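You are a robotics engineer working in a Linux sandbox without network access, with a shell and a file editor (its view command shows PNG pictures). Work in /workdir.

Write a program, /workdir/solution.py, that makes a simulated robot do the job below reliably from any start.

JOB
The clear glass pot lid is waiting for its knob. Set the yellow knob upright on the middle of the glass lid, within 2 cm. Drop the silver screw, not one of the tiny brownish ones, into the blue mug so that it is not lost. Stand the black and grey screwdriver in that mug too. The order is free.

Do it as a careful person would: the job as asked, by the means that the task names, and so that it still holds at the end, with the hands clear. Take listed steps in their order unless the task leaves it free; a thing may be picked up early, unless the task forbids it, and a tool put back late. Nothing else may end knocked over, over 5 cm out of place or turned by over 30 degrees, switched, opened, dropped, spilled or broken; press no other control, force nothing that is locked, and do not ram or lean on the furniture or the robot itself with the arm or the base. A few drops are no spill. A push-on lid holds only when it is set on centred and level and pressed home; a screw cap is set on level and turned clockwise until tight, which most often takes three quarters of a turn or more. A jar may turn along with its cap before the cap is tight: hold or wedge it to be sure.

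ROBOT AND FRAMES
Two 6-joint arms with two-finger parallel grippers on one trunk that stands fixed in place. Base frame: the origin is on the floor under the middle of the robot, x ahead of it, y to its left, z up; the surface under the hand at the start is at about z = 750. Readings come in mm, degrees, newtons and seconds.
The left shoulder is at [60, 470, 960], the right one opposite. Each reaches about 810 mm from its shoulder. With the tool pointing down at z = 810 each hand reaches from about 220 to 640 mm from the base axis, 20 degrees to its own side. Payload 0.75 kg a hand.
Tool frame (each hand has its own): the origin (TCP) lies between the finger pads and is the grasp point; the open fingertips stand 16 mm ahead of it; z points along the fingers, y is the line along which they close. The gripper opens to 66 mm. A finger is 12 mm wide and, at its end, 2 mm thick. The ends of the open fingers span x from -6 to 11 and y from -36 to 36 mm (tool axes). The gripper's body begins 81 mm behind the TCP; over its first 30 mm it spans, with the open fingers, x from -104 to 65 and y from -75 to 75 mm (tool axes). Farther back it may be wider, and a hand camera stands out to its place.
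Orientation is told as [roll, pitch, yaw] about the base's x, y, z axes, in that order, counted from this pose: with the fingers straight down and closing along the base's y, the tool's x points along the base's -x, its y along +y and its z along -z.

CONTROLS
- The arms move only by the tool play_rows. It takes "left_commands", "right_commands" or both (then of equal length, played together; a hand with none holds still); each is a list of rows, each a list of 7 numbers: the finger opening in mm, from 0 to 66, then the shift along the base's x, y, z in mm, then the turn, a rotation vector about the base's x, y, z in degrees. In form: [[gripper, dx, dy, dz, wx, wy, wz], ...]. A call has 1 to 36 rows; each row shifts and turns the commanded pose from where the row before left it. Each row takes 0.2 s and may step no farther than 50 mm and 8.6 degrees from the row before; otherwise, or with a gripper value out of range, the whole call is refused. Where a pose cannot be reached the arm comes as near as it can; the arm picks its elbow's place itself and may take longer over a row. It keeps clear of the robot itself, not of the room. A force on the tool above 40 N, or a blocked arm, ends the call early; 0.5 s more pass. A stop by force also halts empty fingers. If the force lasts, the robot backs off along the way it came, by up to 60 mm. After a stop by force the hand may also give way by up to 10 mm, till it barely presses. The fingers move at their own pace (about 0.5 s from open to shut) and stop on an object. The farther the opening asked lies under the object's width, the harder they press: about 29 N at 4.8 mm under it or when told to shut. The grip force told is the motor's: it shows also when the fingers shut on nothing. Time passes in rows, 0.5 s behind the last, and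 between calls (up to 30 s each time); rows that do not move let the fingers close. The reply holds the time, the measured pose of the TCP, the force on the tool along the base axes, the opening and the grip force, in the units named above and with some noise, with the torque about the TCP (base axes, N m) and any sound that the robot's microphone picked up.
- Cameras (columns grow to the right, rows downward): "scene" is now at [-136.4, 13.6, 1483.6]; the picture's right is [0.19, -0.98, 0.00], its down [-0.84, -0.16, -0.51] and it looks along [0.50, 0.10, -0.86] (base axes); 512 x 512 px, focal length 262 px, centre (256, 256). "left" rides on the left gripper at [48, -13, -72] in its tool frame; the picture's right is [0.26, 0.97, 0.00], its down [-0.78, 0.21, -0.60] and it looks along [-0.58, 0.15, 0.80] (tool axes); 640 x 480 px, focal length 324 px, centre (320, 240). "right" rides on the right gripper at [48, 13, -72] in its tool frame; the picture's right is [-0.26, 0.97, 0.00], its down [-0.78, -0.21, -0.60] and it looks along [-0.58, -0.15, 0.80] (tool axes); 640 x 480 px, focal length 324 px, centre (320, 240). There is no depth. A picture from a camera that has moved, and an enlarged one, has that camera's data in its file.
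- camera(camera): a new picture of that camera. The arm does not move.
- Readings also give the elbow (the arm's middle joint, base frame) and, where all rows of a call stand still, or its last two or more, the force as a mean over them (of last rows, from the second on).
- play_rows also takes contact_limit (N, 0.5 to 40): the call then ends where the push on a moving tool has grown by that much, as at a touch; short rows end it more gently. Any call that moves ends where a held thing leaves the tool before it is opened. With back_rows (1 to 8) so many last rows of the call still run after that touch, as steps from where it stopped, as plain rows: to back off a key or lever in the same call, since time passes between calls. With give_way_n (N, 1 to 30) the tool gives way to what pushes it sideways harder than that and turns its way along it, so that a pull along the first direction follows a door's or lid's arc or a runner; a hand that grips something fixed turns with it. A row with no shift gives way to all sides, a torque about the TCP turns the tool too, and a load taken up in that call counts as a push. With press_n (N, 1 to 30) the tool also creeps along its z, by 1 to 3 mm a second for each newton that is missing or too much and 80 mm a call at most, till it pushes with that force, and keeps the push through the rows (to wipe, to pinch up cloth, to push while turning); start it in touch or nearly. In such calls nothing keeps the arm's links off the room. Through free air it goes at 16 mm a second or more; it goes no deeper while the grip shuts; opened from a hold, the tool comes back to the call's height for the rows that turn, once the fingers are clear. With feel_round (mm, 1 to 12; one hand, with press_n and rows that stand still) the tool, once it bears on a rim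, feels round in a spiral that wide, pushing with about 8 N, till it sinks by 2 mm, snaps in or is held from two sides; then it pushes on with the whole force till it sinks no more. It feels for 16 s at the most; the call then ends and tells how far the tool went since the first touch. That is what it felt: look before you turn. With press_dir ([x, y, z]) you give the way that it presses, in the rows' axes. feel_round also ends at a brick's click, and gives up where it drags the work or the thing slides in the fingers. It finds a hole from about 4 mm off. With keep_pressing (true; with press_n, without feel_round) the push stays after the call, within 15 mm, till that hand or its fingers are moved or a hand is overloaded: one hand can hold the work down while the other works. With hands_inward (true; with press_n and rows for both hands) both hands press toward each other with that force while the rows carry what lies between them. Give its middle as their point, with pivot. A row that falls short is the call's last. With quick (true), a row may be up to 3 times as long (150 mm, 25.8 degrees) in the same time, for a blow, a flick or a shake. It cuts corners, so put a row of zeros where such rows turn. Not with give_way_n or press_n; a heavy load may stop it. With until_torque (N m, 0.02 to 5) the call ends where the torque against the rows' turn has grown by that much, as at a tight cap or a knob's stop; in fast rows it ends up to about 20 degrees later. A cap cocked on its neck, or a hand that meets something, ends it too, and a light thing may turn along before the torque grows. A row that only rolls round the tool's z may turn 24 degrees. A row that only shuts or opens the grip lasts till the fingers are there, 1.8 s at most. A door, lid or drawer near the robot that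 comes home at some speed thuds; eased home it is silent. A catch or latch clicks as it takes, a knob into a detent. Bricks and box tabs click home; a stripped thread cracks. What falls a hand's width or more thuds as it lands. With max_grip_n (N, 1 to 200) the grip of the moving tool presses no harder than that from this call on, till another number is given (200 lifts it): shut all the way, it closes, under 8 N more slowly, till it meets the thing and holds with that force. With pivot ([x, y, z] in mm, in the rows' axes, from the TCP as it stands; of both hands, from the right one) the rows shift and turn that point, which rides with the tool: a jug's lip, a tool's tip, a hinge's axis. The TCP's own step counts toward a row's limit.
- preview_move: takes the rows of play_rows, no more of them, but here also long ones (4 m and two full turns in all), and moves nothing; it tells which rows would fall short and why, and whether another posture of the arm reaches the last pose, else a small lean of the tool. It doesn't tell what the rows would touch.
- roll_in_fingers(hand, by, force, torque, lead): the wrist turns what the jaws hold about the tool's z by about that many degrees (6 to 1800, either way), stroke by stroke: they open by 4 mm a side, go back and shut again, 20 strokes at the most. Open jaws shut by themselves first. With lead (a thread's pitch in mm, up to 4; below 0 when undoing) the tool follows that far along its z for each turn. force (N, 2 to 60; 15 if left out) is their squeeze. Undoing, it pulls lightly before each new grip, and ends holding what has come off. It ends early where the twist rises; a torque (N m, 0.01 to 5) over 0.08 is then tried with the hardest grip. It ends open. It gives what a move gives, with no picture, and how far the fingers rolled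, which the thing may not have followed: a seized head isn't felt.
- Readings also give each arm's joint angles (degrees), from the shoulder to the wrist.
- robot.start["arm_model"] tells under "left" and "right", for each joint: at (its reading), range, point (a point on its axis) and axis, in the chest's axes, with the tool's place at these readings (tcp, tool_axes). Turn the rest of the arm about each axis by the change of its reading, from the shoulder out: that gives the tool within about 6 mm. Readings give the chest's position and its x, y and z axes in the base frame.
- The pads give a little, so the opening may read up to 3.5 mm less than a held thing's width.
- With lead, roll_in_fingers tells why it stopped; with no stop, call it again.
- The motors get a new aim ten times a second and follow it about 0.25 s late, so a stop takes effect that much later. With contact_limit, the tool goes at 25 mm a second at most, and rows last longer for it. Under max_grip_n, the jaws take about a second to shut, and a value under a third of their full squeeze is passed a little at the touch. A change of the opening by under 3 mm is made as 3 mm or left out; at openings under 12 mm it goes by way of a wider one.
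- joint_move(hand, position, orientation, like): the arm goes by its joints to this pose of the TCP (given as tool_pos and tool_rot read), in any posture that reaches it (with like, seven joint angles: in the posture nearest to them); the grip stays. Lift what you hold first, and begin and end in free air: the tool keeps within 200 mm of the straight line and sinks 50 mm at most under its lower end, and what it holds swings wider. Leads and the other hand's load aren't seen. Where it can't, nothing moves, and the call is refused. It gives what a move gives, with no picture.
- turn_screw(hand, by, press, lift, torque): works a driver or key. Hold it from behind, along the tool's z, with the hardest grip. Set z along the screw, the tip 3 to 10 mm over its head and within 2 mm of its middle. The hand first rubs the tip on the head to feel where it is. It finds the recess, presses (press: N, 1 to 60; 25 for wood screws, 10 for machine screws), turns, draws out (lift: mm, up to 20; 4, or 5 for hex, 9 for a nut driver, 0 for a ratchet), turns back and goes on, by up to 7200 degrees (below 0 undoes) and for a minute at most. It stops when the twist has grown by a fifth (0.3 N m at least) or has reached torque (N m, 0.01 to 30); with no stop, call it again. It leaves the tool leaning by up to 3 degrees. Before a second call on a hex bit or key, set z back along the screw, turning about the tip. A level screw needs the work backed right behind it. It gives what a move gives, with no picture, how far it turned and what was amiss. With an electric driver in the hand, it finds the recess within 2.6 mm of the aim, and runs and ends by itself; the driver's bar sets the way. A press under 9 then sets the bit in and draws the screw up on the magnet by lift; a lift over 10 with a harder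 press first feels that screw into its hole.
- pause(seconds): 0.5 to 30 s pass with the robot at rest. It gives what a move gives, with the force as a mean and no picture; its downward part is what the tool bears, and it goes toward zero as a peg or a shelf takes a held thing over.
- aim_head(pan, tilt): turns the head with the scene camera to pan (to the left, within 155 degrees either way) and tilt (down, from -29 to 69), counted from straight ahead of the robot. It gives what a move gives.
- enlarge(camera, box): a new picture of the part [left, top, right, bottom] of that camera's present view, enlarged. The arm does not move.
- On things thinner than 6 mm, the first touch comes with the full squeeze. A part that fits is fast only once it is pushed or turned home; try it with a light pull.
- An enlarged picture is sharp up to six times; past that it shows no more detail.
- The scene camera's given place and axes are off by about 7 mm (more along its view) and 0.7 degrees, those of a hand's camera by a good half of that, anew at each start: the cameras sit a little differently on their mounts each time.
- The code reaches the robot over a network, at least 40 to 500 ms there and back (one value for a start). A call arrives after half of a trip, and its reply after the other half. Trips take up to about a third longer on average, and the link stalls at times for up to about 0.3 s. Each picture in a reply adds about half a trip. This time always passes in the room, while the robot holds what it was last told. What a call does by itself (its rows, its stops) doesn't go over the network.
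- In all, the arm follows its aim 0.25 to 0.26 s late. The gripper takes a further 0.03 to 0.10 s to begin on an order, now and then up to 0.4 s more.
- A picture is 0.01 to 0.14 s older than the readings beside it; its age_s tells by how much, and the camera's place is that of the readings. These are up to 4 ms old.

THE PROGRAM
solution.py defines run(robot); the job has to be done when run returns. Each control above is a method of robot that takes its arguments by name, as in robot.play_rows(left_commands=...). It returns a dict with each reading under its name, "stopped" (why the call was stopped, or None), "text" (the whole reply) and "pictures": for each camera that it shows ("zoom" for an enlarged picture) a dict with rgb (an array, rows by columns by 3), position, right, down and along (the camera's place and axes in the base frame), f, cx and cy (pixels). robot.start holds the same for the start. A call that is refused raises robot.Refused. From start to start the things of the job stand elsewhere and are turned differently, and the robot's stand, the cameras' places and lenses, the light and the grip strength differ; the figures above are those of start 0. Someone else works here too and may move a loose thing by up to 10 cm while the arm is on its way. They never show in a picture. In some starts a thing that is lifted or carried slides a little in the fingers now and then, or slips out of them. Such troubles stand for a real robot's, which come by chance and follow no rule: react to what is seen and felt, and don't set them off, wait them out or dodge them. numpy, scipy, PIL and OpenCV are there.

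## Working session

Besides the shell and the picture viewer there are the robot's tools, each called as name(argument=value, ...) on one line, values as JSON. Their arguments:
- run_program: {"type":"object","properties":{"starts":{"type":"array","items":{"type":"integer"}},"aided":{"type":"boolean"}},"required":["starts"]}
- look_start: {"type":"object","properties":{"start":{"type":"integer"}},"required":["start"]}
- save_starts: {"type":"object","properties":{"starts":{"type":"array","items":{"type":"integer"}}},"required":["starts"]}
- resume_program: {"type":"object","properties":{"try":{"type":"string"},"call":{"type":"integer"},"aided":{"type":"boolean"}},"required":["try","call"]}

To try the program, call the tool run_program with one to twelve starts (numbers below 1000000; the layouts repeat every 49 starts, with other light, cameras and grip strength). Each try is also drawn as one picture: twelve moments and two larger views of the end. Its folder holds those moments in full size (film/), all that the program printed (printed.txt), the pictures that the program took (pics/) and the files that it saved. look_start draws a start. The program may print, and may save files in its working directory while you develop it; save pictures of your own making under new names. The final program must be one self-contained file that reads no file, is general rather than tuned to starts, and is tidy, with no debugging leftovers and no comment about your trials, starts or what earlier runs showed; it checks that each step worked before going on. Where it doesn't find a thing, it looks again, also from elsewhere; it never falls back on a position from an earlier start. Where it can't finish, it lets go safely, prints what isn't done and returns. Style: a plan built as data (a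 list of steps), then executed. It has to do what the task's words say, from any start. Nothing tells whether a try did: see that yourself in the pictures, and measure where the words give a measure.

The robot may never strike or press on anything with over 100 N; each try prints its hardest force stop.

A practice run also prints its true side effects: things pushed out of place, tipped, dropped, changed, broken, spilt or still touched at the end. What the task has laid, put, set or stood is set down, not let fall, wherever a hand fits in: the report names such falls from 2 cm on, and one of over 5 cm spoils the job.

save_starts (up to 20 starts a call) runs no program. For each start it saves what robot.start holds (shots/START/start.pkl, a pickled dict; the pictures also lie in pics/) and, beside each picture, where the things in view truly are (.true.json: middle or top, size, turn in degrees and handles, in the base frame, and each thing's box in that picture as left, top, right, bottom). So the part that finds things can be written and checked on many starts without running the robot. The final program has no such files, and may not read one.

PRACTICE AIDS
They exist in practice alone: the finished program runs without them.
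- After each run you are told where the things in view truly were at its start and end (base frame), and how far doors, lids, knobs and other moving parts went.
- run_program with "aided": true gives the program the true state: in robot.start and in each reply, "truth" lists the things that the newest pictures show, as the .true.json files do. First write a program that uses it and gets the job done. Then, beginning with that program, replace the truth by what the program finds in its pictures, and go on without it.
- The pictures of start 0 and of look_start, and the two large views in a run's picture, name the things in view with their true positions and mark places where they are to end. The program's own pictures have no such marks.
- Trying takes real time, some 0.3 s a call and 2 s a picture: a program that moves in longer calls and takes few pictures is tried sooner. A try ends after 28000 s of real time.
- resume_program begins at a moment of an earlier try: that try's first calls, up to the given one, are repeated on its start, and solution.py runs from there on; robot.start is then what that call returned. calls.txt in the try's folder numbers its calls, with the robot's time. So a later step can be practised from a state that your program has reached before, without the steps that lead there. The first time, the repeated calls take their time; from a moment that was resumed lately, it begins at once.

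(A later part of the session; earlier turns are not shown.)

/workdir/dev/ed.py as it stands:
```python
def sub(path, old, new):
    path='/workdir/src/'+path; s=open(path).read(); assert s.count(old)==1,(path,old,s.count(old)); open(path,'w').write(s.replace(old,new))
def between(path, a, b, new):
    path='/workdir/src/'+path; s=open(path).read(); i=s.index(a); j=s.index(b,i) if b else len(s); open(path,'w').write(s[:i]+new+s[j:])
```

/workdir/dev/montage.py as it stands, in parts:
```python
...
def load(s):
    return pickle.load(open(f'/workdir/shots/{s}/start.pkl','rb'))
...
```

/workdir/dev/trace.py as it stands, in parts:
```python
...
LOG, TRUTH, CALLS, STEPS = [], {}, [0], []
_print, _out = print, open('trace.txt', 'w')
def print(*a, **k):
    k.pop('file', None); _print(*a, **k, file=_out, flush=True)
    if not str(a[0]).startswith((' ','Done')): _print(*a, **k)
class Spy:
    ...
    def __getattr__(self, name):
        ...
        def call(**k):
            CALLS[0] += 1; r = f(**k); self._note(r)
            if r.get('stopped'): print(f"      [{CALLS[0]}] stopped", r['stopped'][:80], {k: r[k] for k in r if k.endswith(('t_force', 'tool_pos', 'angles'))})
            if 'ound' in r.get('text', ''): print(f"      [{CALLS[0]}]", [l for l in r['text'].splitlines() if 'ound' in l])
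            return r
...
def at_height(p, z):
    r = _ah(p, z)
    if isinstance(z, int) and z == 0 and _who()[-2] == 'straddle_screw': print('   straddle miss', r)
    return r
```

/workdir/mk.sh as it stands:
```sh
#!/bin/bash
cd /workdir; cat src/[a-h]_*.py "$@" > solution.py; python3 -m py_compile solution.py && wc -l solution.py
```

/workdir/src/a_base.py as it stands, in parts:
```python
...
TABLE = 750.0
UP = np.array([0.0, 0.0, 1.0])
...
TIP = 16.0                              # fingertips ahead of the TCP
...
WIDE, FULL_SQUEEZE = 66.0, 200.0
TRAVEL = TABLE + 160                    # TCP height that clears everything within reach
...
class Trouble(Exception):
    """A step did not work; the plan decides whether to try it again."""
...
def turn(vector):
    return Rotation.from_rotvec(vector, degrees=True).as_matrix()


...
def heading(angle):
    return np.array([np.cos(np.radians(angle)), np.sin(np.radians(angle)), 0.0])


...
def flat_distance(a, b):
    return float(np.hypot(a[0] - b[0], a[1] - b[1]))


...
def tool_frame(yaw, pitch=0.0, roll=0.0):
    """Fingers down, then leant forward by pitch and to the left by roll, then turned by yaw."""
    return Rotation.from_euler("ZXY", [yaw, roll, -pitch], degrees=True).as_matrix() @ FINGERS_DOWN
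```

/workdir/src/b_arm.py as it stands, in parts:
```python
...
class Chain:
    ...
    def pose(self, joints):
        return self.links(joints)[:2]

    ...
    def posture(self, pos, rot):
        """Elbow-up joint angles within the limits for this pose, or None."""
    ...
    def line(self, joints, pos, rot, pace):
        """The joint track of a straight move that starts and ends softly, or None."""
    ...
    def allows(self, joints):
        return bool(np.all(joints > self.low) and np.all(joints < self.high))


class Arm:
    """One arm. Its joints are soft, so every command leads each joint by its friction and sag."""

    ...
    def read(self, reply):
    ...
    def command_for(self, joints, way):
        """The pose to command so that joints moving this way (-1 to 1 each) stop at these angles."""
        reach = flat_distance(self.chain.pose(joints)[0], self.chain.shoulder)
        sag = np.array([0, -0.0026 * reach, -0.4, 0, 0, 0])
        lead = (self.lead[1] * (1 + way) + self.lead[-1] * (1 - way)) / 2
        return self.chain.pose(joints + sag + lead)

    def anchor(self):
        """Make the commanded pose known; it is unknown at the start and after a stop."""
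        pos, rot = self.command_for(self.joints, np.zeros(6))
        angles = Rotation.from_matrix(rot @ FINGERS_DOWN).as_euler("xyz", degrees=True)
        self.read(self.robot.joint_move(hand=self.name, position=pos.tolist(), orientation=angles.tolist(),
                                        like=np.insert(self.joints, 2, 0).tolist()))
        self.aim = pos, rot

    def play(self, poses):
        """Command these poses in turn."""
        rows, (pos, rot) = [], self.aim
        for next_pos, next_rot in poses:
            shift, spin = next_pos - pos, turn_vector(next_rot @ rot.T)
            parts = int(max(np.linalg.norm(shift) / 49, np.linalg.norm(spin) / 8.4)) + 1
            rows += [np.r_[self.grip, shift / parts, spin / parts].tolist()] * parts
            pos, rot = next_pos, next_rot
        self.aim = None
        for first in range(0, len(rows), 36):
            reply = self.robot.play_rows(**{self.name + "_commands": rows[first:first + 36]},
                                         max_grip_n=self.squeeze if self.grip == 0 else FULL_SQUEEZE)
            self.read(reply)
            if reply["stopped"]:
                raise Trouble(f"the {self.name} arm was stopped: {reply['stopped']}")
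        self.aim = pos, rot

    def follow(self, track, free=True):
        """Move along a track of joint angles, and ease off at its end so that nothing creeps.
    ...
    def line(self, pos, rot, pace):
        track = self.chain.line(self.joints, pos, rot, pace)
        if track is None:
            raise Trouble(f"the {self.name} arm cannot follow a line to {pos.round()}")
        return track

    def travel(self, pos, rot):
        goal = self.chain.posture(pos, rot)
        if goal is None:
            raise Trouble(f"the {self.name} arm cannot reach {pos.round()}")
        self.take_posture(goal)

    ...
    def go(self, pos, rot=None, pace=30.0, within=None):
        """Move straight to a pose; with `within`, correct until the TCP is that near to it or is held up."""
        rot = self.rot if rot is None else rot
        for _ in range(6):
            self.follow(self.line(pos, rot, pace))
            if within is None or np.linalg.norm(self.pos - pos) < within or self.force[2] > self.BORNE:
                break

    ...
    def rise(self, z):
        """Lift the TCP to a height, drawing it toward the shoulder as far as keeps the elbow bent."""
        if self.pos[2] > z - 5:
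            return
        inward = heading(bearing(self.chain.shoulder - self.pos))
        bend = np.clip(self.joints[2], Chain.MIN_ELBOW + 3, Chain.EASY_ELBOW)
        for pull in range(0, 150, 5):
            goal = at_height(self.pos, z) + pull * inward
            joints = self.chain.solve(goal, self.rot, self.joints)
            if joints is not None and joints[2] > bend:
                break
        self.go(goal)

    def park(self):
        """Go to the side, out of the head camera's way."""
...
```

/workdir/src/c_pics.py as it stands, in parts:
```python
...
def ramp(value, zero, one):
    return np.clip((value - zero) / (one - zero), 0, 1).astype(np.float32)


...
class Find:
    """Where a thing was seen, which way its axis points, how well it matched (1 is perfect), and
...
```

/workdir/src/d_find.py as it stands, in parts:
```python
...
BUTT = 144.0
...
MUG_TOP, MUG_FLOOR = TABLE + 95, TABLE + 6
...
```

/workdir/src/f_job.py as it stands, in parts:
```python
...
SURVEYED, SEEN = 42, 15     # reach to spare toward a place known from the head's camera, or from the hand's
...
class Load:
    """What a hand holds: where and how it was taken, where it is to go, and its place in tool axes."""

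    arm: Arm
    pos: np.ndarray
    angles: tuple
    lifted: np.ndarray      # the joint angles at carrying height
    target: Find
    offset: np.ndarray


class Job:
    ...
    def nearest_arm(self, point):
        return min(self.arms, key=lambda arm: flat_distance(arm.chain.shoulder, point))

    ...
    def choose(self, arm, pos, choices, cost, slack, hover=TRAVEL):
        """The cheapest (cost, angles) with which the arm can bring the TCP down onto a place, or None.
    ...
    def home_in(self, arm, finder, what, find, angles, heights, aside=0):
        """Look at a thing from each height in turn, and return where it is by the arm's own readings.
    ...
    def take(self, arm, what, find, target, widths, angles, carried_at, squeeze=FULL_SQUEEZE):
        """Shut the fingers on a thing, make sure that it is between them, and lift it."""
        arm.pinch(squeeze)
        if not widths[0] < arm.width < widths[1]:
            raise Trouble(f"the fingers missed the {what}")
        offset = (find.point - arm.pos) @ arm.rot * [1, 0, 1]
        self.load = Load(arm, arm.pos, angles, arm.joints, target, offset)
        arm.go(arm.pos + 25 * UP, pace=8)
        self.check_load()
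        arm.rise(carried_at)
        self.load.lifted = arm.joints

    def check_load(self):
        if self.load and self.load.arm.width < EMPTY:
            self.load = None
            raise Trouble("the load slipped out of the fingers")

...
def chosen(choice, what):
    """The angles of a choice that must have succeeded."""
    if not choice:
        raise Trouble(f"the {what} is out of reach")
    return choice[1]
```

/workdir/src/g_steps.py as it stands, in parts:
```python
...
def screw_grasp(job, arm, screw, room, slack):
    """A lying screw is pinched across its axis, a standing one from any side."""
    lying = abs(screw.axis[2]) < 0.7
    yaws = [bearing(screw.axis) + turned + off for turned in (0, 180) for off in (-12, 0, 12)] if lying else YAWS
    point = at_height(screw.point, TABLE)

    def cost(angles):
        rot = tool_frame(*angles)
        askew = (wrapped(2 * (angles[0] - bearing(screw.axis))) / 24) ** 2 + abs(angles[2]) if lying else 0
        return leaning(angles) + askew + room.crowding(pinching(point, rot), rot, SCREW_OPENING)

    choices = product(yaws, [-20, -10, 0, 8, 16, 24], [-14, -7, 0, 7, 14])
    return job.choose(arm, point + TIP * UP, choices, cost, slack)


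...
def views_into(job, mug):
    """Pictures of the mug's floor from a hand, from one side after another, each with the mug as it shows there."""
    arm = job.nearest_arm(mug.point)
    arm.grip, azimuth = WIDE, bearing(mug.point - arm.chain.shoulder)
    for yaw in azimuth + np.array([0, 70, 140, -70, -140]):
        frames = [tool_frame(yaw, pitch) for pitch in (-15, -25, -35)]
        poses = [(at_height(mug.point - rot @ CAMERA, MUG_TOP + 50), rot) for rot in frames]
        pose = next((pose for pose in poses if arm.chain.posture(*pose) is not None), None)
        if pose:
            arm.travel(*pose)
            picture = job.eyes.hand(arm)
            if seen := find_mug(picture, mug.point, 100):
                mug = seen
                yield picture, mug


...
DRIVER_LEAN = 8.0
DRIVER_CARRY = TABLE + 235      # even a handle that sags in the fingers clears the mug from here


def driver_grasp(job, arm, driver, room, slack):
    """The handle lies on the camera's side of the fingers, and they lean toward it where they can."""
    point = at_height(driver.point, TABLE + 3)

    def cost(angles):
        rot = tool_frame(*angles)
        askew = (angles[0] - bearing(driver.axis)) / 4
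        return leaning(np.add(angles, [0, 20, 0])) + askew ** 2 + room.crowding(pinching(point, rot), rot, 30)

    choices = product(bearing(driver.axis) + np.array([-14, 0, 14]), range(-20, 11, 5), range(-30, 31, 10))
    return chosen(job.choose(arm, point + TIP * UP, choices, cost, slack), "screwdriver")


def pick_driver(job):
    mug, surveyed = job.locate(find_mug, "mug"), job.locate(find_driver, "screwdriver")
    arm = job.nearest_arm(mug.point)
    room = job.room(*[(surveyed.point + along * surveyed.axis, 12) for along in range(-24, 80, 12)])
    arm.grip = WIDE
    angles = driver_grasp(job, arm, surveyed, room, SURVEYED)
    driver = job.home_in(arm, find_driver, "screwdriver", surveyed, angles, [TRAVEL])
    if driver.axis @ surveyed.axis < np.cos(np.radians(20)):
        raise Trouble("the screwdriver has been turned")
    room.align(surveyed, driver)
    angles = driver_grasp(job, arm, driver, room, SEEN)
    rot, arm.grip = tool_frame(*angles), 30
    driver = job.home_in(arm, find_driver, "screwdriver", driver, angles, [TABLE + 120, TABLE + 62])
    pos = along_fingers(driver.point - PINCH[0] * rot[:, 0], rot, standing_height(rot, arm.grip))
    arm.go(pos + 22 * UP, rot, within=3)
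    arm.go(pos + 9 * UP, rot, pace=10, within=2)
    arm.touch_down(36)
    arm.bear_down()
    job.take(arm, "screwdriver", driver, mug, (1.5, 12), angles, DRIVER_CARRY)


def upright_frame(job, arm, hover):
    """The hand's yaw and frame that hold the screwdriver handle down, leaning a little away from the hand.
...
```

View /workdir/runs/035_start46/film.png

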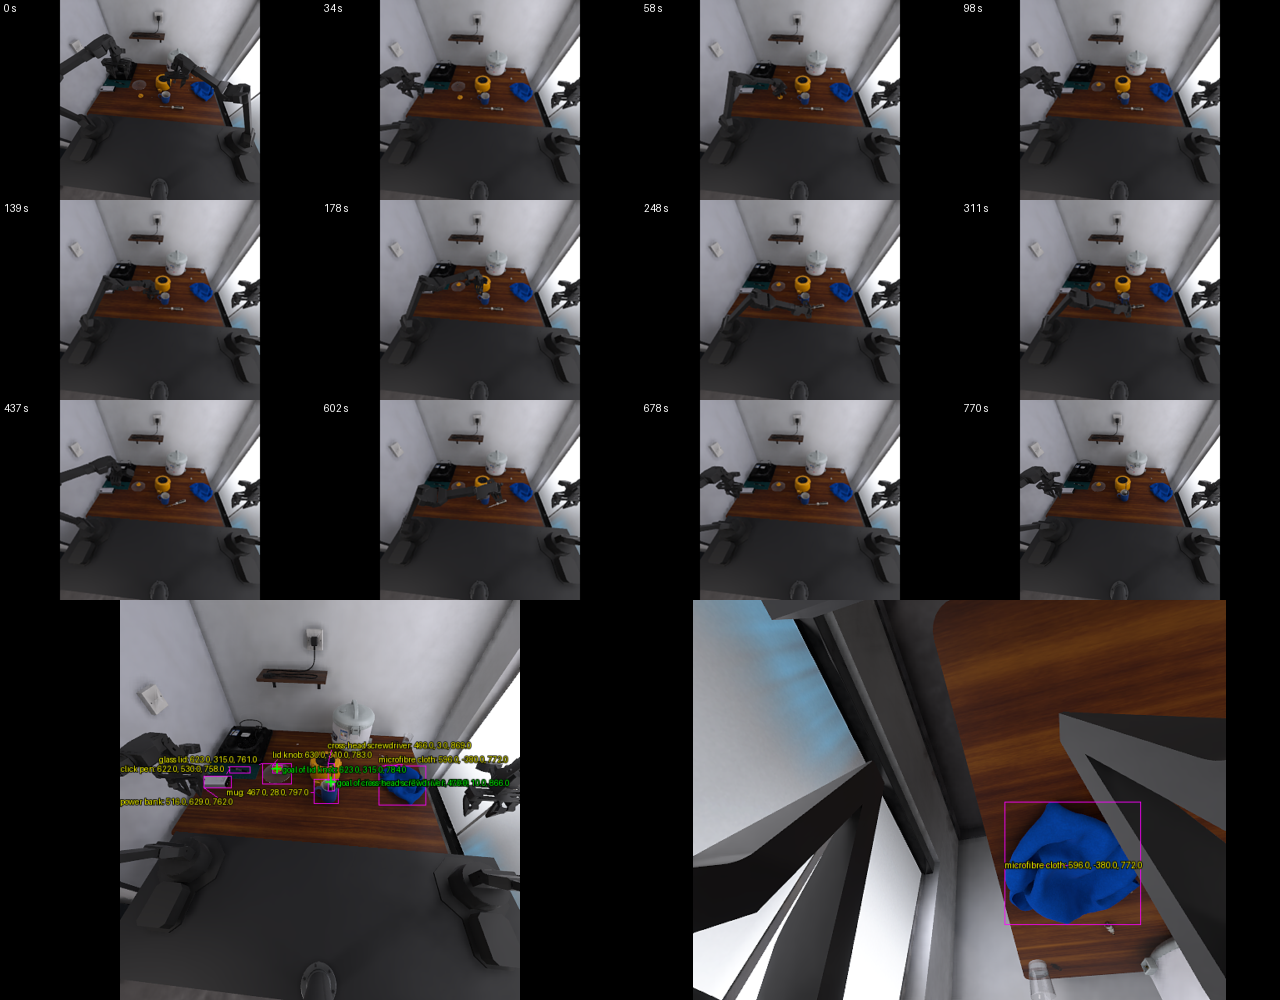

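View /workdir/runs/035_start187/film.png

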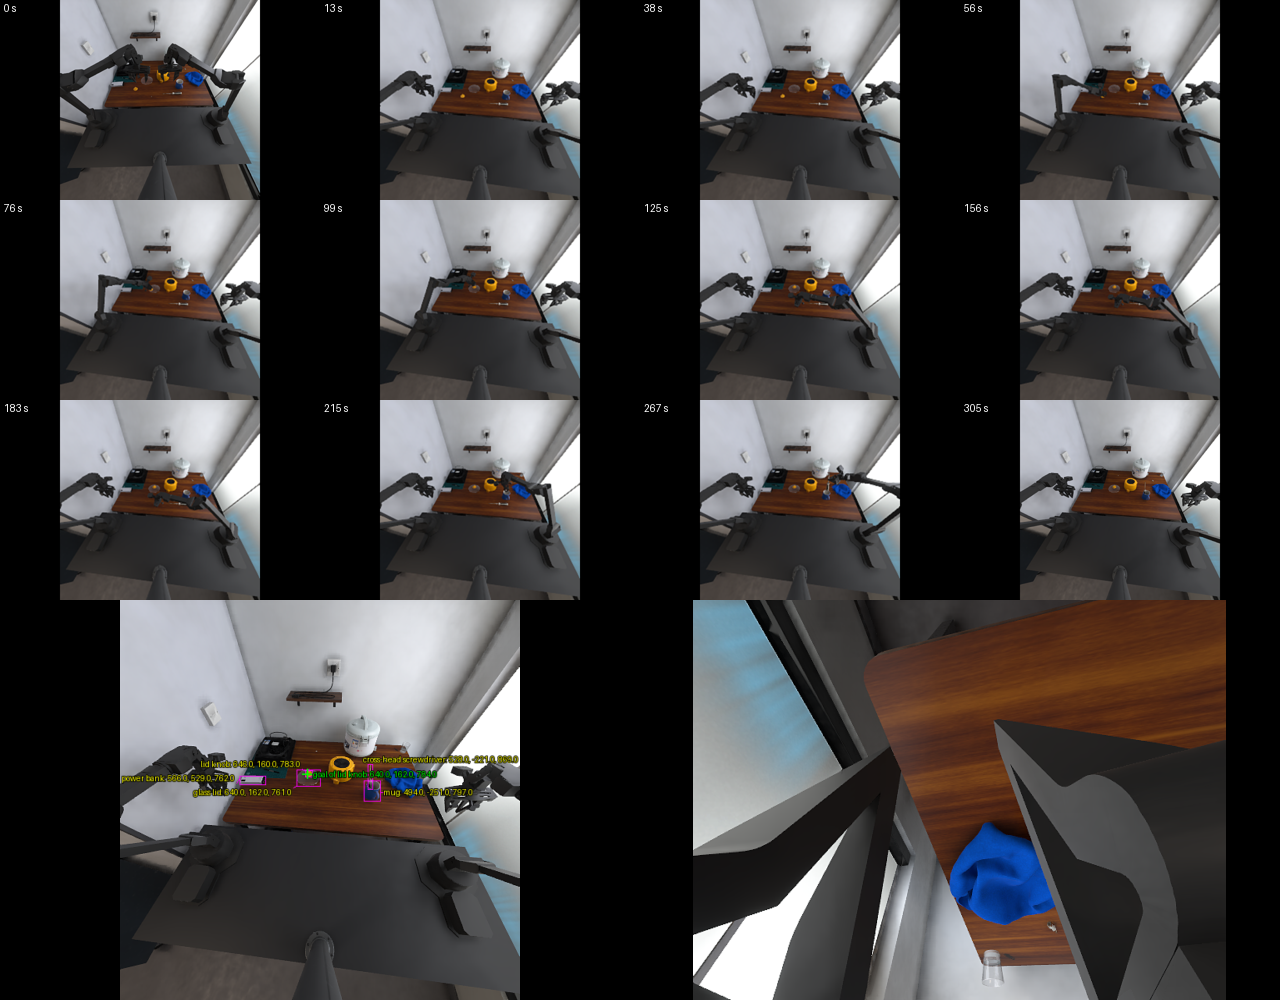

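```bash
cd /workdir && python3 - <<'E'
L=[l.split() for l in open('runs/035_start46/calls.txt')]
out=[];prev=None
for l in L:
    if len(l)<4 or not l[0].isdigit(): continue
    k=l[3]
    if k==prev: out[-1][2]+=1
    else: out.append([l[0],l[1],1,k]); prev=k
print(' '.join(f"[{a}@{float(t):.0f}]{k[:3]}x{n}" for a,t,n,k in out))
E
```

```text
[1@1]aimx1 [2@1]camx1 [3@2]joix1 [4@5]plax1 [5@6]joix1 [6@11]plax3 [9@13]camx1 [10@16]plax1 [11@16]camx1 [12@18]plax1 [13@18]camx1 [14@22]plax3 [17@25]camx1 [18@27]plax1 [19@28]camx1 [20@30]plax1 [21@30]camx1 [22@34]plax1 [23@34]enlx6 [29@36]prex2 [31@41]plax1 [32@41]camx1 [33@41]prex1 [34@42]plax1 [35@42]camx1 [36@44]plax1 [37@44]camx1 [38@46]plax16 [54@66]prex1 [55@71]plax1 [56@71]camx1 [57@71]prex1 [58@72]plax1 [59@72]camx1 [60@74]plax15 [75@98]enlx6 [81@99]prex3 [84@105]plax1 [85@105]camx1 [86@105]prex1 [87@107]plax1 [88@107]camx1 [89@109]plax1 [90@109]camx1 [91@111]plax1 [92@111]camx1 [93@113]plax1 [94@113]camx1 [95@114]plax9 [104@124]camx1 [105@126]plax13 [118@140]camx1 [119@141]plax5 [124@149]prex1 [125@150]plax2 [127@153]camx1 [128@153]prex1 [129@155]plax1 [130@155]camx1 [131@156]plax6 [137@170]enlx6 [143@178]plax1 [144@178]camx1 [145@181]plax2 [147@188]enlx6 [153@191]prex1 [154@198]plax2 [156@203]camx1 [157@204]prex1 [158@205]plax1 [159@206]camx1 [160@208]plax1 [161@208]camx1 [162@210]plax31 [193@251]joix1 [194@253]plax9 [203@276]enlx6 [209@278]prex1 [210@286]plax2 [212@291]camx1 [213@291]prex1 [214@292]plax1 [215@292]camx1 [216@294]plax1 [217@294]camx1 [218@296]plax33 [251@340]joix1 [252@341]plax5 [257@359]enlx6 [263@362]prex1 [264@370]plax2 [266@374]camx1 [267@375]prex1 [268@376]plax1 [269@376]camx1 [270@378]plax1 [271@378]camx1 [272@380]plax38 [310@442]enlx6 [316@446]prex1 [317@454]plax2 [319@459]camx1 [320@460]prex1 [321@461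]plax1 [322@461]camx1 [323@463]plax1 [324@463]camx1 [325@465]plax39 [364@529]enlx6 [370@532]prex1 [371@540]plax2 [373@545]camx1 [374@545]prex1 [375@547]plax1 [376@547]camx1 [377@549]plax1 [378@549]camx1 [379@550]plax39 [418@614]enlx6 [424@618]prex1 [425@626]plax2 [427@630]camx1 [428@630]prex1 [429@638]plax3 [432@647]camx1 [433@649]plax1 [434@649]camx1 [435@651]plax11 [446@665]joix1 [447@666]plax5 [452@679]enlx6 [458@683]prex1 [459@691]plax1 [460@691]camx1 [461@692]prex1 [462@694]plax1 [463@694]camx1 [464@696]plax1 [465@696]camx1 [466@698]plax16 [482@724]enlx1 [483@726]plax2 [485@728]enlx1 [486@730]plax25 [511@769]enlx6
```

```bash
cd /workdir && python3 - <<'E'
import json,glob
for s in range(35):
    f=glob.glob(f'shots/{s}/pics/*scene*.true.json') or glob.glob(f'shots/{s}/**/*scene*.true.json',recursive=True)
    t=json.load(open(f[0])); t=t if isinstance(t,list) else t.get('things',t)
    d={x['name']:x for x in t}
    g=lambda n:(d[n]['centre'][:2],d[n].get('yaw')) if n in d else None
    print(s,g('mug'),g('cross-head screwdriver'))
E
./mk.sh dev/trace.py
```

```text
0 ([389.0, -221.0], 7.0) ([300.0, -102.0], 0.0)
1 ([410.0, -108.0], -90.0) ([300.0, -102.0], 0.0)
2 ([439.0, -190.0], 60.0) ([350.0, -102.0], 0.0)
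3 ([575.0, -176.0], 173.0) ([400.0, -102.0], 0.0)
4 ([456.0, -180.0], 103.0) ([350.0, -102.0], 0.0)
5 ([448.0, -236.0], -12.0) ([350.0, -152.0], 0.0)
6 ([510.0, -158.0], -90.0) ([400.0, -152.0], 0.0)
7 ([460.0, -58.0], -90.0) ([350.0, -52.0], 0.0)
8 ([469.0, -165.0], 149.0) ([350.0, -52.0], 0.0)
9 ([495.0, -212.0], -80.0) ([350.0, -102.0], 0.0)
10 ([552.0, -212.0], -68.0) ([350.0, -102.0], 0.0)
11 ([544.0, -213.0], -75.0) ([350.0, -102.0], 0.0)
12 ([469.0, -196.0], -157.0) ([350.0, -102.0], 0.0)
13 ([445.0, -178.0], 139.0) ([300.0, -102.0], 0.0)
14 ([443.0, -189.0], 25.0) ([300.0, -102.0], 0.0)
15 ([463.0, -188.0], -28.0) ([300.0, -102.0], 0.0)
16 ([479.0, -122.0], 151.0) ([350.0, -52.0], 0.0)
17 ([558.0, -168.0], -75.0) ([400.0, -52.0], 0.0)
18 ([426.0, -195.0], -167.0) ([300.0, -102.0], 0.0)
19 ([462.0, -227.0], -104.0) ([350.0, -152.0], 0.0)
20 ([460.0, -158.0], -90.0) ([350.0, -152.0], 0.0)
21 ([448.0, -169.0], -20.0) ([350.0, -102.0], 0.0)
22 ([442.0, -228.0], -63.0) ([350.0, -102.0], 0.0)
23 ([460.0, -108.0], -90.0) ([350.0, -102.0], 0.0)
24 ([509.0, -181.0], -30.0) ([350.0, -102.0], 0.0)
25 ([544.0, -233.0], 146.0) ([400.0, -152.0], 0.0)
26 ([484.0, -190.0], -91.0) ([400.0, -102.0], 0.0)
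27 ([460.0, -108.0], -90.0) ([350.0, -102.0], 0.0)
28 ([499.0, -185.0], -81.0) ([300.0, -102.0], 0.0)
29 ([571.0, -238.0], -85.0) ([400.0, -152.0], 0.0)
30 ([585.0, -227.0], -65.0) ([400.0, -152.0], 0.0)
31 ([511.0, -224.0], -117.0) ([350.0, -102.0], 0.0)
32 ([592.0, -198.0], -26.0) ([400.0, -102.0], 0.0)
33 ([543.0, -183.0], -75.0) ([350.0, -102.0], 0.0)
34 ([509.0, -152.0], -108.0) ([350.0, -52.0], 0.0)
1448 solution.py
```

resume_program(try="035_start46", call=146, aided=true)

```text
start 46: the program ran to its end; ended at 1321 s after 825 calls; force stops 2, the hardest at 41 N; side effects: none; picture: runs/036_start46/film.png
truly, at the start (base frame, mm): lid knob middle [465.0, 261.0, 762.0], turned 55.0 degrees; glass lid middle [623.0, 315.0, 761.0], turned 94.0 degrees; silver screw middle [448.0, 142.0, 757.0], turned 53.0 degrees; mug middle [433.0, 22.0, 797.0], turned 81.0 degrees; cross-head screwdriver middle [350.0, -52.0, 762.0], turned 0.0 degrees; round base cover middle [641.0, 42.0, 848.0], turned -90.0 degrees; black screw middle [641.0, 42.0, 844.0], turned -90.0 degrees; electric pot middle [610.0, 41.0, 802.0], turned -90.0 degrees
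truly, at the end (base frame, mm): lid knob middle [628.0, 311.0, 783.0], turned -13.0 degrees; glass lid middle [623.0, 315.0, 761.0], turned 94.0 degrees; mug middle [447.0, 35.0, 797.0], turned 87.0 degrees; cross-head screwdriver middle [438.0, 22.0, 869.0], turned -150.0 degrees; power bank middle [516.0, 629.0, 762.0], turned -85.0 degrees; microfibre cloth middle [596.0, -380.0, 772.0], its own corners [[626.0, -292.0, 753.0], [708.0, -460.0, 757.0], [566.0, -461.0, 759.0], [538.0, -300.0, 753.0]], 38% lying open
truly, parts that move: cook lever slides from 0 (shut) to 12 (open) mm: -0 at the start, -0 to -0 on the way, -0 at the end; lid latch turns from 0 (shut) to 60 (open) degrees: -0 at the start, -0 to -0 on the way, -0 at the end; power bank button slides from 0 (shut) to 1 (open) mm: -0 at the start, -0 to -0 on the way, -0 at the end; pot switch turns from -12 (shut) to 12 (open) degrees: -12 at the start, -12 to -12 on the way, -12 at the end; pen button slides from 0 (shut) to 5 (open) mm: -0 at the start, -0 to -0 on the way, -0 at the end
Setback: the silver screw is nowhere to be seen.
Setback: the silver screw is nowhere to be seen.
Setback: the silver screw is nowhere to be seen.
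Setback: the silver screw is nowhere to be seen.
Setback: the silver screw is nowhere to be seen.
Setback: the silver screw is nowhere to be seen.
Setback: the silver screw is nowhere to be seen.
Setback: something is in the left arm's way.
Setback: something is in the left arm's way.
Setback: something is in the left arm's way.
Setback: the left arm was stopped: stopped in row 3 (left hand): the force on the tool passed its limit at 40 N (the readings are from after the stop); the commanded pose is now the measured one.
Setback: something is in the left arm's way.
Setback: something is in the left arm's way.
Setback: something is in the left arm's way.
Setback: something is in the left arm's way.
Setback: the left arm was stopped: stopped in row 1 (left hand): the force on the tool passed its limit at 41 N (the readings are from after the stop); the commanded pose is now the measured one.
Setback: the load slipped out of the fingers.
Setback: the fingers missed the screwdriver.
Setback: the screwdriver and the mug are not both in view.
Setback: the left arm was stopped: stopped in row 7 (left hand): the held thing left the tool; the commanded pose is now the measured one.
Setback: the load slipped out of the fingers.
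Setback: the hand cannot turn the screwdriver upright over the mug.
NOT done: the silver screw is in the mug
```

```bash
cd /workdir && n=$(grep -n "find_driver" runs/036_start46/trace.txt | head -1 | cut -d: -f1); sed -n "$((n-1)),$((n+48))p" runs/036_start46/trace.txt | cut -c1-330
```

```text
   [441] find_mug [431.   7. 845.] ax [0. 0. 1.] s0.88 v1.00
   [441] find_driver [350. -18. 762.] ax [-0.  1.  0.] s0.81 v1.00
   choose left 38.2 [105. -20. -30.]
   [445] find_driver [334. -32. 762.] ax [0. 1. 0.] s0.65 v0.71
   choose left 37.5 [103. -15. -30.]
   [448] find_driver [336. -31. 762.] ax [0. 1. 0.] s0.46 v0.50
   [450] find_driver [338. -28. 762.] ax [0. 1. 0.] s0.46 v0.50
   [461] touch None [332.6 -25.4 770. ] z/lag/F 773.6/-0/1 772.1/1/-1 769.9/1/0 769.8/3/3 769.9/5/2 769.7/8/5 770.0/0/-1
      [463] true cross-head screwdriver [357.0, -50.0, 762.0] yaw 15.0 tilt 88
   [463] grip left 0 -> 4.8 at [333.3 -25.2 768. ]
   pinch shift (tool axes) [-1.   0.7  0.7] width 4.8
      [465] true cross-head screwdriver [355.0, -49.0, 783.0] yaw 15.0 tilt 88
      [466] true cross-head screwdriver [354.0, -45.0, 925.0] yaw 15.0 tilt 88
      [467] true cross-head screwdriver [354.0, -49.0, 902.0] yaw 16.0 tilt 86
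      [467] MISS left [ 1.5  1.1 76.7] at [330.7 -25.4 908.3] lead [0.2 1.  0.2 0.1 0.3 0.3] [-0.1 -1.3 -0.4 -0.   0.1 -0.2]
Setback: something is in the left arm's way.
   [468] grip left 0 -> 4.8 at [330.5 -25.1 907.5]
      [469] true cross-head screwdriver [366.0, -66.0, 761.0] yaw 16.0 tilt 86
      [469] MISS left [-9.1 15.3  5.8] at [342.2 -40.2 762.5] lead [0.2 1.1 0.3 0.1 0.1 0.2] [-0.2 -1.1 -0.3 -0.1 -0.1 -0.2]
      [470] true cross-head screwdriver [357.0, -56.0, 761.0] yaw 15.0 tilt 87
      [471] true cross-head screwdriver [365.0, -71.0, 761.0] yaw 17.0 tilt 86
      [471] MISS left [-8.4 19.4 34.6] at [341.5 -44.3 761.7] lead [0.2 1.1 0.3 0.1 0.1 0.2] [-0.2 -1.1 -0.3 -0.1 -0.1 -0.2]
Setback: something is in the left arm's way.
   [472] grip left 0 -> 4.8 at [341.6 -44.5 761.7]
      [473] true cross-head screwdriver [372.0, -82.0, 762.0] yaw 19.0 tilt 85
      [473] MISS left [-4.6 10.2  7.7] at [346.2 -54.7 760.6] lead [0.2 1.1 0.3 0.1 0.1 0.2] [-0.2 -1.1 -0.3 -0.1 -0.1 -0.2]
      [474] true cross-head screwdriver [361.0, -69.0, 761.0] yaw 17.0 tilt 86
      [474] MISS left [-5.2 17.6  6.2] at [338.3 -42.5 762.1] lead [0.2 1.1 0.3 0.1 0.1 0.2] [-0.2 -1.1 -0.3 -0.1 -0.1 -0.2]
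      [475] true cross-head screwdriver [356.0, -55.0, 762.0] yaw 16.0 tilt 88
      [476] true cross-head screwdriver [362.0, -68.0, 762.0] yaw 16.0 tilt 85
      [476] MISS left [-6.1 16.3 34.8] at [339.2 -41.2 761.5] lead [0.2 1.1 0.3 0.1 0.1 0.2] [-0.2 -1.1 -0.3 -0.1 -0.1 -0.2]
Setback: something is in the left arm's way.
   [477] grip left 0 -> 4.8 at [339.2 -41.3 761.4]
      [478] true cross-head screwdriver [368.0, -79.0, 762.0] yaw 19.0 tilt 85
      [478] MISS left [-3.9 10.2  8. ] at [343.1 -51.5 760.3] lead [0.2 1.1 0.3 0.1 0.1 0.2] [-0.2 -1.1 -0.3 -0.1 -0.1 -0.2]
      [479] true cross-head screwdriver [361.0, -69.0, 761.0] yaw 18.0 tilt 86
      [479] MISS left [-4.5 18.   6.1] at [337.6 -42.9 762.2] lead [0.2 1.1 0.3 0.1 0.1 0.2] [-0.2 -1.1 -0.3 -0.1 -0.1 -0.2]
      [480] true cross-head screwdriver [356.0, -55.0, 762.0] yaw 16.0 tilt 88
      [481] true cross-head screwdriver [363.0, -68.0, 762.0] yaw 16.0 tilt 85
      [481] stopped stopped in row 3 (left hand): the force on the tool passed its limit at 40 N (th {'left_tool_pos': [340.0, -41.3, 762.1], 'left_force': [1.3, -8.3, -1.2], 'left_joint angles': [70.6, 48.8, 0.0, 82.0, -56.2, 34.7, -145.4], 'right_tool_pos': [250.7, -469.4, 1000.1], 'right_force': [0.1, 0.4, 1.2], 'right_joint 
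      [481] MISS left [-6.9 16.4 34.2] at [340.  -41.3 762.1] lead [0.2 1.1 0.3 0.1 0.1 0.2] [-0.2 -1.1 -0.3 -0.1 -0.1 -0.2]
Setback: the left arm was stopped: stopped in row 3 (left hand): the force on the tool passed its limit at 40 N (the readings are from after the stop); the commanded pose is now the measured one.
   [483] grip left 0 -> 4.8 at [340.  -41.4 762.2]
   [487] touch None [341.3 -43.9 762.1] z/lag/F 761.7/-3/24 761.5/-3/24 762.1/-2/-1 762.0/2/-0 761.8/4/1 761.8/7/3 762.1/0/-3
      [488] true mug [438.0, 23.0, 797.0] yaw 84.0 tilt 0
      [488] true cross-head screwdriver [367.0, -70.0, 762.0] yaw 15.0 tilt 88
   [488] grip left 66 -> 63.3 at [361.3 -37.2 778.4]
   [497] find_mug [437.   9. 845.] ax [0. 0. 1.] s0.89 v1.00
   [497] find_driver [359. -37. 762.] ax [-0.3  1.   0. ] s0.81 v1.00
   choose left 28.2 [120. -20. -20.]
```

```bash
cd /workdir && sed -n 170,182p runs/035_start46/calls.txt; cat > solution.py <<'E'
def run(robot):
    print(robot.start['text'][:1500])
    print([k for k in robot.start])
E
```

```text
170 219.5 s play_rows
171 220.7 s play_rows
172 221.9 s play_rows
173 222.9 s play_rows
174 224.2 s play_rows
175 225.4 s play_rows
176 227.4 s play_rows
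177 229.4 s play_rows
178 230.8 s play_rows
179 232.0 s play_rows
180 234.2 s play_rows
181 235.6 s play_rows
182 236.8 s play_rows
```

resume_program(try="035_start46", call=177)

```text
start 46: the program ran to its end; ended at 229 s after 0 calls; force stops 0; side effects: screwdriver is still touched; picture: runs/037_start46/film.png
truly, at the start (base frame, mm): lid knob middle [465.0, 261.0, 762.0], turned 55.0 degrees; glass lid middle [623.0, 315.0, 761.0], turned 94.0 degrees; silver screw middle [448.0, 142.0, 757.0], turned 53.0 degrees; mug middle [433.0, 22.0, 797.0], turned 81.0 degrees; cross-head screwdriver middle [350.0, -52.0, 762.0], turned 0.0 degrees; round base cover middle [641.0, 42.0, 848.0], turned -90.0 degrees; black screw middle [641.0, 42.0, 844.0], turned -90.0 degrees; electric pot middle [610.0, 41.0, 802.0], turned -90.0 degrees
truly, at the end (base frame, mm): lid knob middle [630.0, 310.0, 783.0], turned -14.0 degrees; glass lid middle [623.0, 315.0, 761.0], turned 94.0 degrees; silver screw middle [433.0, -2.0, 760.0], turned 27.0 degrees; mug middle [433.0, 21.0, 797.0], turned 81.0 degrees; cross-head screwdriver middle [354.0, -47.0, 925.0], turned 16.0 degrees; round base cover middle [641.0, 42.0, 848.0], turned -90.0 degrees; electric pot middle [610.0, 41.0, 802.0], turned -90.0 degrees; microfibre cloth middle [596.0, -380.0, 772.0], its own corners [[626.0, -292.0, 753.0], [708.0, -460.0, 757.0], [566.0, -461.0, 759.0], [538.0, -300.0, 753.0]], 38% lying open
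clock: 229.4
left_tool_pos: [331.2, -26.7, 933.4]
left_tool_rot: [-31.8, 14.4, 94.8]
left_force: [0.0, 1.7, -9.8]
left_torque: [-0.19, -0.07, -0.19]
left_width: 4.8
left_gripper_force: 24.9
left_joint angles: [70.6, 30.8, 0.0, 76.5, -33.7, 55.4, -175.2]
left_elbow: [128.0, 277.0, 1186.7]
left hand out of reach, approached as far as the arm can: row 7 (row 7: joint 6 at its end (1 is at the shoulder); short by 11.0 mm and 1.0 degrees)
right_tool_pos: [250.5, -469.6, 1001.4]
right_tool_rot: [0.0, -0.3, -0.1]
right_force: [0.9, 0.2, -0.3]
right_torque: [-0.04, 0.01, -0.01]
right_width: 65.9
right_gripper_force: 0.0
right_joint angles: [0.1, -31.7, 0.0, 130.4, 0.0, 81.0, 0.1]
right_elbow: [-47.0, -470.1, 1247.1]
left joints allow a turn about the tool's z of: [0.0, -350.0]
chest position: [0.1, 0.1, 960.2]
chest axes: [[1.0, 0.0, 0.0], [0.0, 1.0, 0.0], [0.0, 0.0, 1.0]]
head pan, tilt: [5.0, 52.1]
['stopped', 'text', 'clock', 'left_tool_pos', 'left_tool_rot', 'left_force', 'left_torque', 'left_width', 'left_gripper_force', 'left_joint angles', 'left_elbow', 'left hand out of reach, approached as far as the arm can', 'right_tool_pos', 'right_tool_rot', 'right_force', 'right_torque', 'right_width', 'right_gripper_force', 'right_joint angles', 'right_elbow', "left joints allow a turn about the tool's z of", 'chest position', 'chest axes', 'head pan, tilt', 'pictures', 'arm_model']
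```

```bash
cd /workdir && ./mk.sh && cat > dev/geo46.py <<'E'
import sys,pickle; sys.path.insert(0,'/workdir')
import numpy as np, solution as S
from solution import *
from types import SimpleNamespace as N
start=pickle.load(open('shots/0/start.pkl','rb'))
class R: pass
r=R(); r.start=start
arms=[Arm(r,'left'),Arm(r,'right')]
for a in arms: a.may_take=lambda p:True
print(arms[1].chain.low,arms[1].chain.high)
job=N(failed_approaches=[],picture=N(position=np.array([-136,13,1483.])),load=None)
job.choose=lambda *a,**k:Job.choose(job,*a,**k)
room=N(crowding=lambda *a:0)
def lifted(arm,p,angles,lim):
    rot=tool_frame(*angles); arm.joints=arm.chain.posture(p,rot); arm.pos,arm.rot=p,rot
    got=[]; arm.go=lambda g,r=None:got.append(g); arm.rise(DRIVER_CARRY)
    tr=arm.chain.line(arm.joints,got[0],rot,30)
    if not tr: return None
    j=tr[-1].copy(); raw=j[5]; j[5]=np.clip(j[5],-lim,lim); return j,raw
if __name__=='__main__':
  for dp,h in [((350,-20),90),((350,-70),90),((350,-120),0),((350,-120),-45),((350,-120),-90),((350,-120),-135),((350,-120),180),((350,-120),135),((420,-300),-90),((420,-300),180),((420,-300),-135)]:
    d=Find(np.array([*dp,762.]),heading(h),1)
    for arm in arms:
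        try: ang=driver_grasp(job,arm,d,room,SURVEYED)
        except Trouble: print(dp,h,arm.name,'no grasp'); continue
        out=[]
        for lim in (165,100,60):
            l=lifted(arm,at_height(d.point,TABLE+3+TIP),ang,lim)
            if not l: out.append('norise'); continue
            arm.joints=l[0]; job.load=N(angles=ang); s=''
            for m in [(431,7),(480,50),(510,90),(460,-150),(580,-200),(660,-160)]:
                try: upright_frame(job,arm,np.array([*m,MUG_TOP+BUTT+28.])); s+='Y'
                except Trouble: s+='-'
            out.append(s)
        print(dp,h,arm.name,np.round(ang),'roll',l and round(l[1]),out,flush=True)
E
timeout 550 python3 dev/geo46.py
```

```text
1377 solution.py
[-171. -100.   30. -171. -101. -171.] [171.  66. 174. 171. 122. 171.]
(350, -20) 90 left [ 90. -20.   0.] roll 143 ['YYYY--', 'YYYY--', 'YYYY--']
(350, -20) 90 right [90.  0.  0.] roll -33 ['YYYYYY', 'YYYYYY', 'YYYYYY']
(350, -70) 90 left [ 90. -20. -10.] roll 149 ['YYYY--', 'YYYY--', 'YYYY--']
(350, -70) 90 right [ 90. -10.   0.] roll -34 ['YYYYYY', 'YYYYYY', 'YYYYYY']
(350, -120) 0 left [  0.   0. -30.] roll 56 ['YYYY--', 'YYYY--', 'YYYY--']
(350, -120) 0 right [  0. -20.   0.] roll 45 ['YYYYYY', 'YYYYYY', 'YYYYYY']
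(350, -120) -45 left no grasp
(350, -120) -45 right [-45. -20.   0.] roll 84 ['YYYYYY', 'YYYYYY', 'YYYYYY']
(350, -120) -90 left [-104.   10.   30.] roll -34 ['YYYY--', 'YYYY--', 'YYYY--']
(350, -120) -90 right [-90. -20.   0.] roll 128 ['YYYYYY', 'YYYYYY', 'YYYYYY']
(350, -120) -135 left [-135.   -5.   30.] roll -62 ['YYYY--', 'YYYY--', 'YYYY--']
(350, -120) -135 right [-135.  -20.   10.] roll -164 ['YYYYYY', 'YYYYYY', 'YYYYYY']
(350, -120) 180 left [180. -20.  20.] roll -107 ['YYYY--', 'YYYY--', 'YYYY--']
(350, -120) 180 right [180. -20.   0.] roll -117 ['YYYYYY', 'YYYYYY', 'YYYYYY']
(350, -120) 135 left [149. -20.  20.] roll -147 ['YYYY--', 'YYYY--', 'YYYY--']
(350, -120) 135 right [135. -20.   0.] roll -74 ['YYYYYY', 'YYYYYY', 'YYYYYY']
(420, -300) -90 left no grasp
(420, -300) -90 right [-90. -20.   0.] roll 99 ['YYYYYY', 'YYYYYY', 'YYYYYY']
(420, -300) 180 left no grasp
(420, -300) 180 right [180. -20.   0.] roll -145 ['YYYYYY', 'YYYYYY', 'YYYYYY']
(420, -300) -135 left no grasp
(420, -300) -135 right [-135.  -15.    0.] roll 155 ['YYYYYY', 'YYYYYY', 'YYYYYY']
```

```bash
cd /workdir && python3 - <<'E'
import sys; sys.path.insert(0,'dev')
from ed import sub
import glob
def where(text):
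    return [f.split('/')[-1] for f in glob.glob('src/*.py') if text in open(f).read()][0]
f=where('def anchor')
sub(f, '''        """Make the commanded pose known; it is unknown at the start and after a stop."""
        pos, rot = self.command_for(self.joints, np.zeros(6))
''','''        """Make the commanded pose known; it is unknown at the start and after a call that ends early."""
        pos, rot = self.command_for(self.chain.limited(self.joints), np.zeros(6))
''')
sub(f, '''        return bool(np.all(joints > self.low) and np.all(joints < self.high))
''','''        return bool(np.all(joints > self.low) and np.all(joints < self.high))

    def limited(self, joints):
        return np.clip(joints, self.low, self.high)
''')
sub(f, '''                raise Trouble(f"the {self.name} arm was stopped: {reply['stopped']}")
''','''                raise Trouble(f"the {self.name} arm was stopped: {reply['stopped']}")
            if f"{self.name} hand out of reach" in reply["text"]:
                return self.anchor()
''')
sub(f, '''        """Command these poses in turn."""''','''        """Command these poses in turn, as far as the arm reaches them."""''')
sub(f, '''        """Lift the TCP to a height, drawing it toward the shoulder as far as keeps the elbow bent."""''',
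'''        """Lift the TCP to a height, drawing it toward the shoulder as far as keeps the elbow bent,
        and letting the tool turn where the wrist would meet its stop."""''')
sub(f, '''                break
        self.go(goal)
''','''                break
        self.go(goal, self.rot if joints is None else self.chain.pose(self.chain.limited(joints))[1])
''')
sub('f_job.py','''        arm.go(arm.pos + 25 * UP, pace=8)
        self.check_load()
''','''        arm.go(arm.pos + 25 * UP, pace=8)
        self.load.lifted = arm.joints
        self.check_load()
''')
sub('f_job.py',"# the joint angles at carrying height","# the joint angles at the top of the lift")
g=where('def pick_driver')
sub(g,'''    return chosen(job.choose(arm, point + TIP * UP, choices, cost, slack), "screwdriver")
''','''    return job.choose(arm, point + TIP * UP, choices, cost, slack)
''')
sub(g,'''    arm = job.nearest_arm(mug.point)
    room = job.room(*[(surveyed.point + along * surveyed.axis, 12) for along in range(-24, 80, 12)])
    arm.grip = WIDE
    angles = driver_grasp(job, arm, surveyed, room, SURVEYED)
    driver = job.home_in(arm, find_driver, "screwdriver", surveyed, angles, [TRAVEL])
''','''    room = job.room(*[(surveyed.point + along * surveyed.axis, 12) for along in range(-24, 80, 12)])
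    stretch = {arm: ramp(flat_distance(arm.chain.shoulder, mug.point), *DRIVER_REACH) for arm in job.arms}
    grasps = {arm: grasp for arm in job.arms
              if stretch[arm] < 1 and (grasp := driver_grasp(job, arm, surveyed, room, SURVEYED))}
    if not grasps:
        raise Trouble("no hand reaches both the screwdriver and the mug")
    arm = min(grasps, key=lambda arm: grasps[arm][0] + 30 * stretch[arm])
    arm.grip = WIDE
    driver = job.home_in(arm, find_driver, "screwdriver", surveyed, grasps[arm][1], [TRAVEL])
''')
sub(g,'''    angles = driver_grasp(job, arm, driver, room, SEEN)
''','''    angles = chosen(driver_grasp(job, arm, driver, room, SEEN), "screwdriver")
''')
sub(g,'''clears the mug from here
''','''clears the mug from here
DRIVER_REACH = 620, 760         # how far from a shoulder the mug may stand: with ease, and at the most
''')
E
./mk.sh && cat > dev/geo46b.py <<'E'
from geo46 import *
arm=arms[1]
for ang in [(90,-20,0),(90,-10,0),(90,0,0),(90,10,0)]:
    l=lifted(arm,np.array([350,-70,769.]),ang,165); arm.joints=l[0]; job.load=N(angles=ang)
    for az in (25,50):
        s=''
        for d in range(660,821,20):
            try: upright_frame(job,arm,at_height(arm.chain.shoulder+d*heading(az),MUG_TOP+BUTT+28.)); s+='Y'
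            except Trouble: s+='-'
        print(ang,az,s)
E
cd dev && sed -i "s#open('shots#open('/workdir/shots#" geo46.py && python3 geo46b.py
```

```text
1389 solution.py
[-171. -100.   30. -171. -101. -171.] [171.  66. 174. 171. 122. 171.]
(90, -20, 0) 25 YYYYY----
(90, -20, 0) 50 YYYYY----
(90, -10, 0) 25 YYYYYY---
(90, -10, 0) 50 YYYYYY---
(90, 0, 0) 25 YYYYYY---
(90, 0, 0) 50 YYYYYY---
(90, 10, 0) 25 YYYYYY---
(90, 10, 0) 50 YYYYYY---
```

```bash
cd /workdir && sed -i 's/DRIVER_REACH = 620, 760/DRIVER_REACH = 620, 750/' src/*.py && cat > dev/probe_short.py <<'E'


def run(robot):
    np.set_printoptions(precision=1, suppress=True)
    class Spy:
        def __init__(s): s.start = robot.start
        def __getattr__(s, n):
            def call(**k):
                r = getattr(robot, n)(**k)
                print('  ', n, r.get('stopped'), [(k, r[k]) for k in r if 'hand' in k])
                return r
            return call
    arm = Arm(Spy(), 'left'); arm.grip = 0
    def tell(t): print(t, arm.pos, arm.joints, arm.width)
    def attempt(t, f):
        try: f()
        except (Trouble, robot.Refused) as e: print('   trouble', e)
        tell(t)
    tell('start')
    attempt('anchor', arm.anchor)
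    attempt('rise', lambda: arm.rise(DRIVER_CARRY))
    attempt('overturn', lambda: arm.follow([np.r_[arm.joints[:5], a] for a in (-174, -179, -184, -189)]))
    p = arm.pos
    attempt('down 30', lambda: arm.go(p - 30 * UP, arm.chain.pose(np.r_[arm.joints[:5], -160])[1]))
    arm = Arm(Spy(), 'right')
    attempt('near', lambda: arm.travel(np.array([260, -250, 900.]), tool_frame(0)))
    attempt('toward deck', lambda: arm.go(np.array([160, -250, 850.]), pace=10))
    attempt('back', lambda: arm.go(np.array([260, -250, 900.])))
E
./mk.sh dev/probe_short.py
```

```text
1417 solution.py
```

resume_program(try="035_start46", call=177)

```text
start 46: the program ran to its end; ended at 246 s after 10 calls; force stops 0; side effects: screwdriver is still touched; picture: runs/038_start46/film.png
truly, at the start (base frame, mm): lid knob middle [465.0, 261.0, 762.0], turned 55.0 degrees; glass lid middle [623.0, 315.0, 761.0], turned 94.0 degrees; silver screw middle [448.0, 142.0, 757.0], turned 53.0 degrees; mug middle [433.0, 22.0, 797.0], turned 81.0 degrees; cross-head screwdriver middle [350.0, -52.0, 762.0], turned 0.0 degrees; round base cover middle [641.0, 42.0, 848.0], turned -90.0 degrees; black screw middle [641.0, 42.0, 844.0], turned -90.0 degrees; electric pot middle [610.0, 41.0, 802.0], turned -90.0 degrees
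truly, at the end (base frame, mm): lid knob middle [630.0, 310.0, 783.0], turned -14.0 degrees; glass lid middle [623.0, 315.0, 761.0], turned 94.0 degrees; mug middle [433.0, 21.0, 797.0], turned 81.0 degrees; cross-head screwdriver middle [357.0, -44.0, 946.0], turned 32.0 degrees; round base cover middle [641.0, 42.0, 848.0], turned -90.0 degrees; electric pot middle [610.0, 41.0, 802.0], turned -90.0 degrees; microfibre cloth middle [596.0, -380.0, 772.0], its own corners [[626.0, -292.0, 753.0], [708.0, -460.0, 757.0], [566.0, -461.0, 759.0], [538.0, -300.0, 753.0]], 38% lying open
start [331.2 -26.7 933.4] [  70.6   30.8   76.5  -33.7   55.4 -175.2] 4.8
   joint_move None []
anchor [331.1 -26.9 934.2] [  70.6   30.8   76.4  -33.5   55.5 -171.6] 4.8
   play_rows None []
rise [330.1 -26.3 982.2] [  70.7   28.4   70.8  -30.7   62.5 -170.9] 4.8
   play_rows None [('left hand out of reach, approached as far as the arm can', 'row 2 (row 2: joint 6 at its end (1 is at the shoulder); short by 2.0 mm and 3.0 degrees)')]
   joint_move None []
overturn [328.5 -26.8 979.7] [  70.9   28.5   71.2  -31.    62.1 -171.5] 4.8
   play_rows None []
down 30 [328.1 -27.7 950.5] [  70.9   29.9   74.6  -32.3   58.1 -157.3] 4.8
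   joint_move None []
   play_rows None []
near [ 259.7 -249.3  898.9] [ 47.8  -2.4 125.5   0.1  57.2  47.9] 65.9
   play_rows None [('right hand out of reach, approached as far as the arm can', "row 15 (row 15: the arm would meet the robot's body; short by 4.0 mm and 1.0 degrees)")]
   joint_move None []
toward deck [ 164.8 -248.5  854.1] [ 64.6  -5.7 140.3   0.2  44.9  65. ] 65.9
   play_rows None []
back [ 258.6 -249.9  897.1] [ 47.7  -2.6 126.1   0.5  56.4  47.9] 65.9
```

```bash
cd /workdir && python3 - <<'E'
p='dev/trace.py'; s=open(p).read()
s=s.replace("""            if 'ound' in r.get""","""            for key in r:
                if 'out of reach' in key: _print(f"[{CALLS[0]}] SHORT", r[key])
            if 'ound' in r.get""")
open(p,'w').write(s)
E
./mk.sh dev/trace.py
```

```text
1462 solution.py
```

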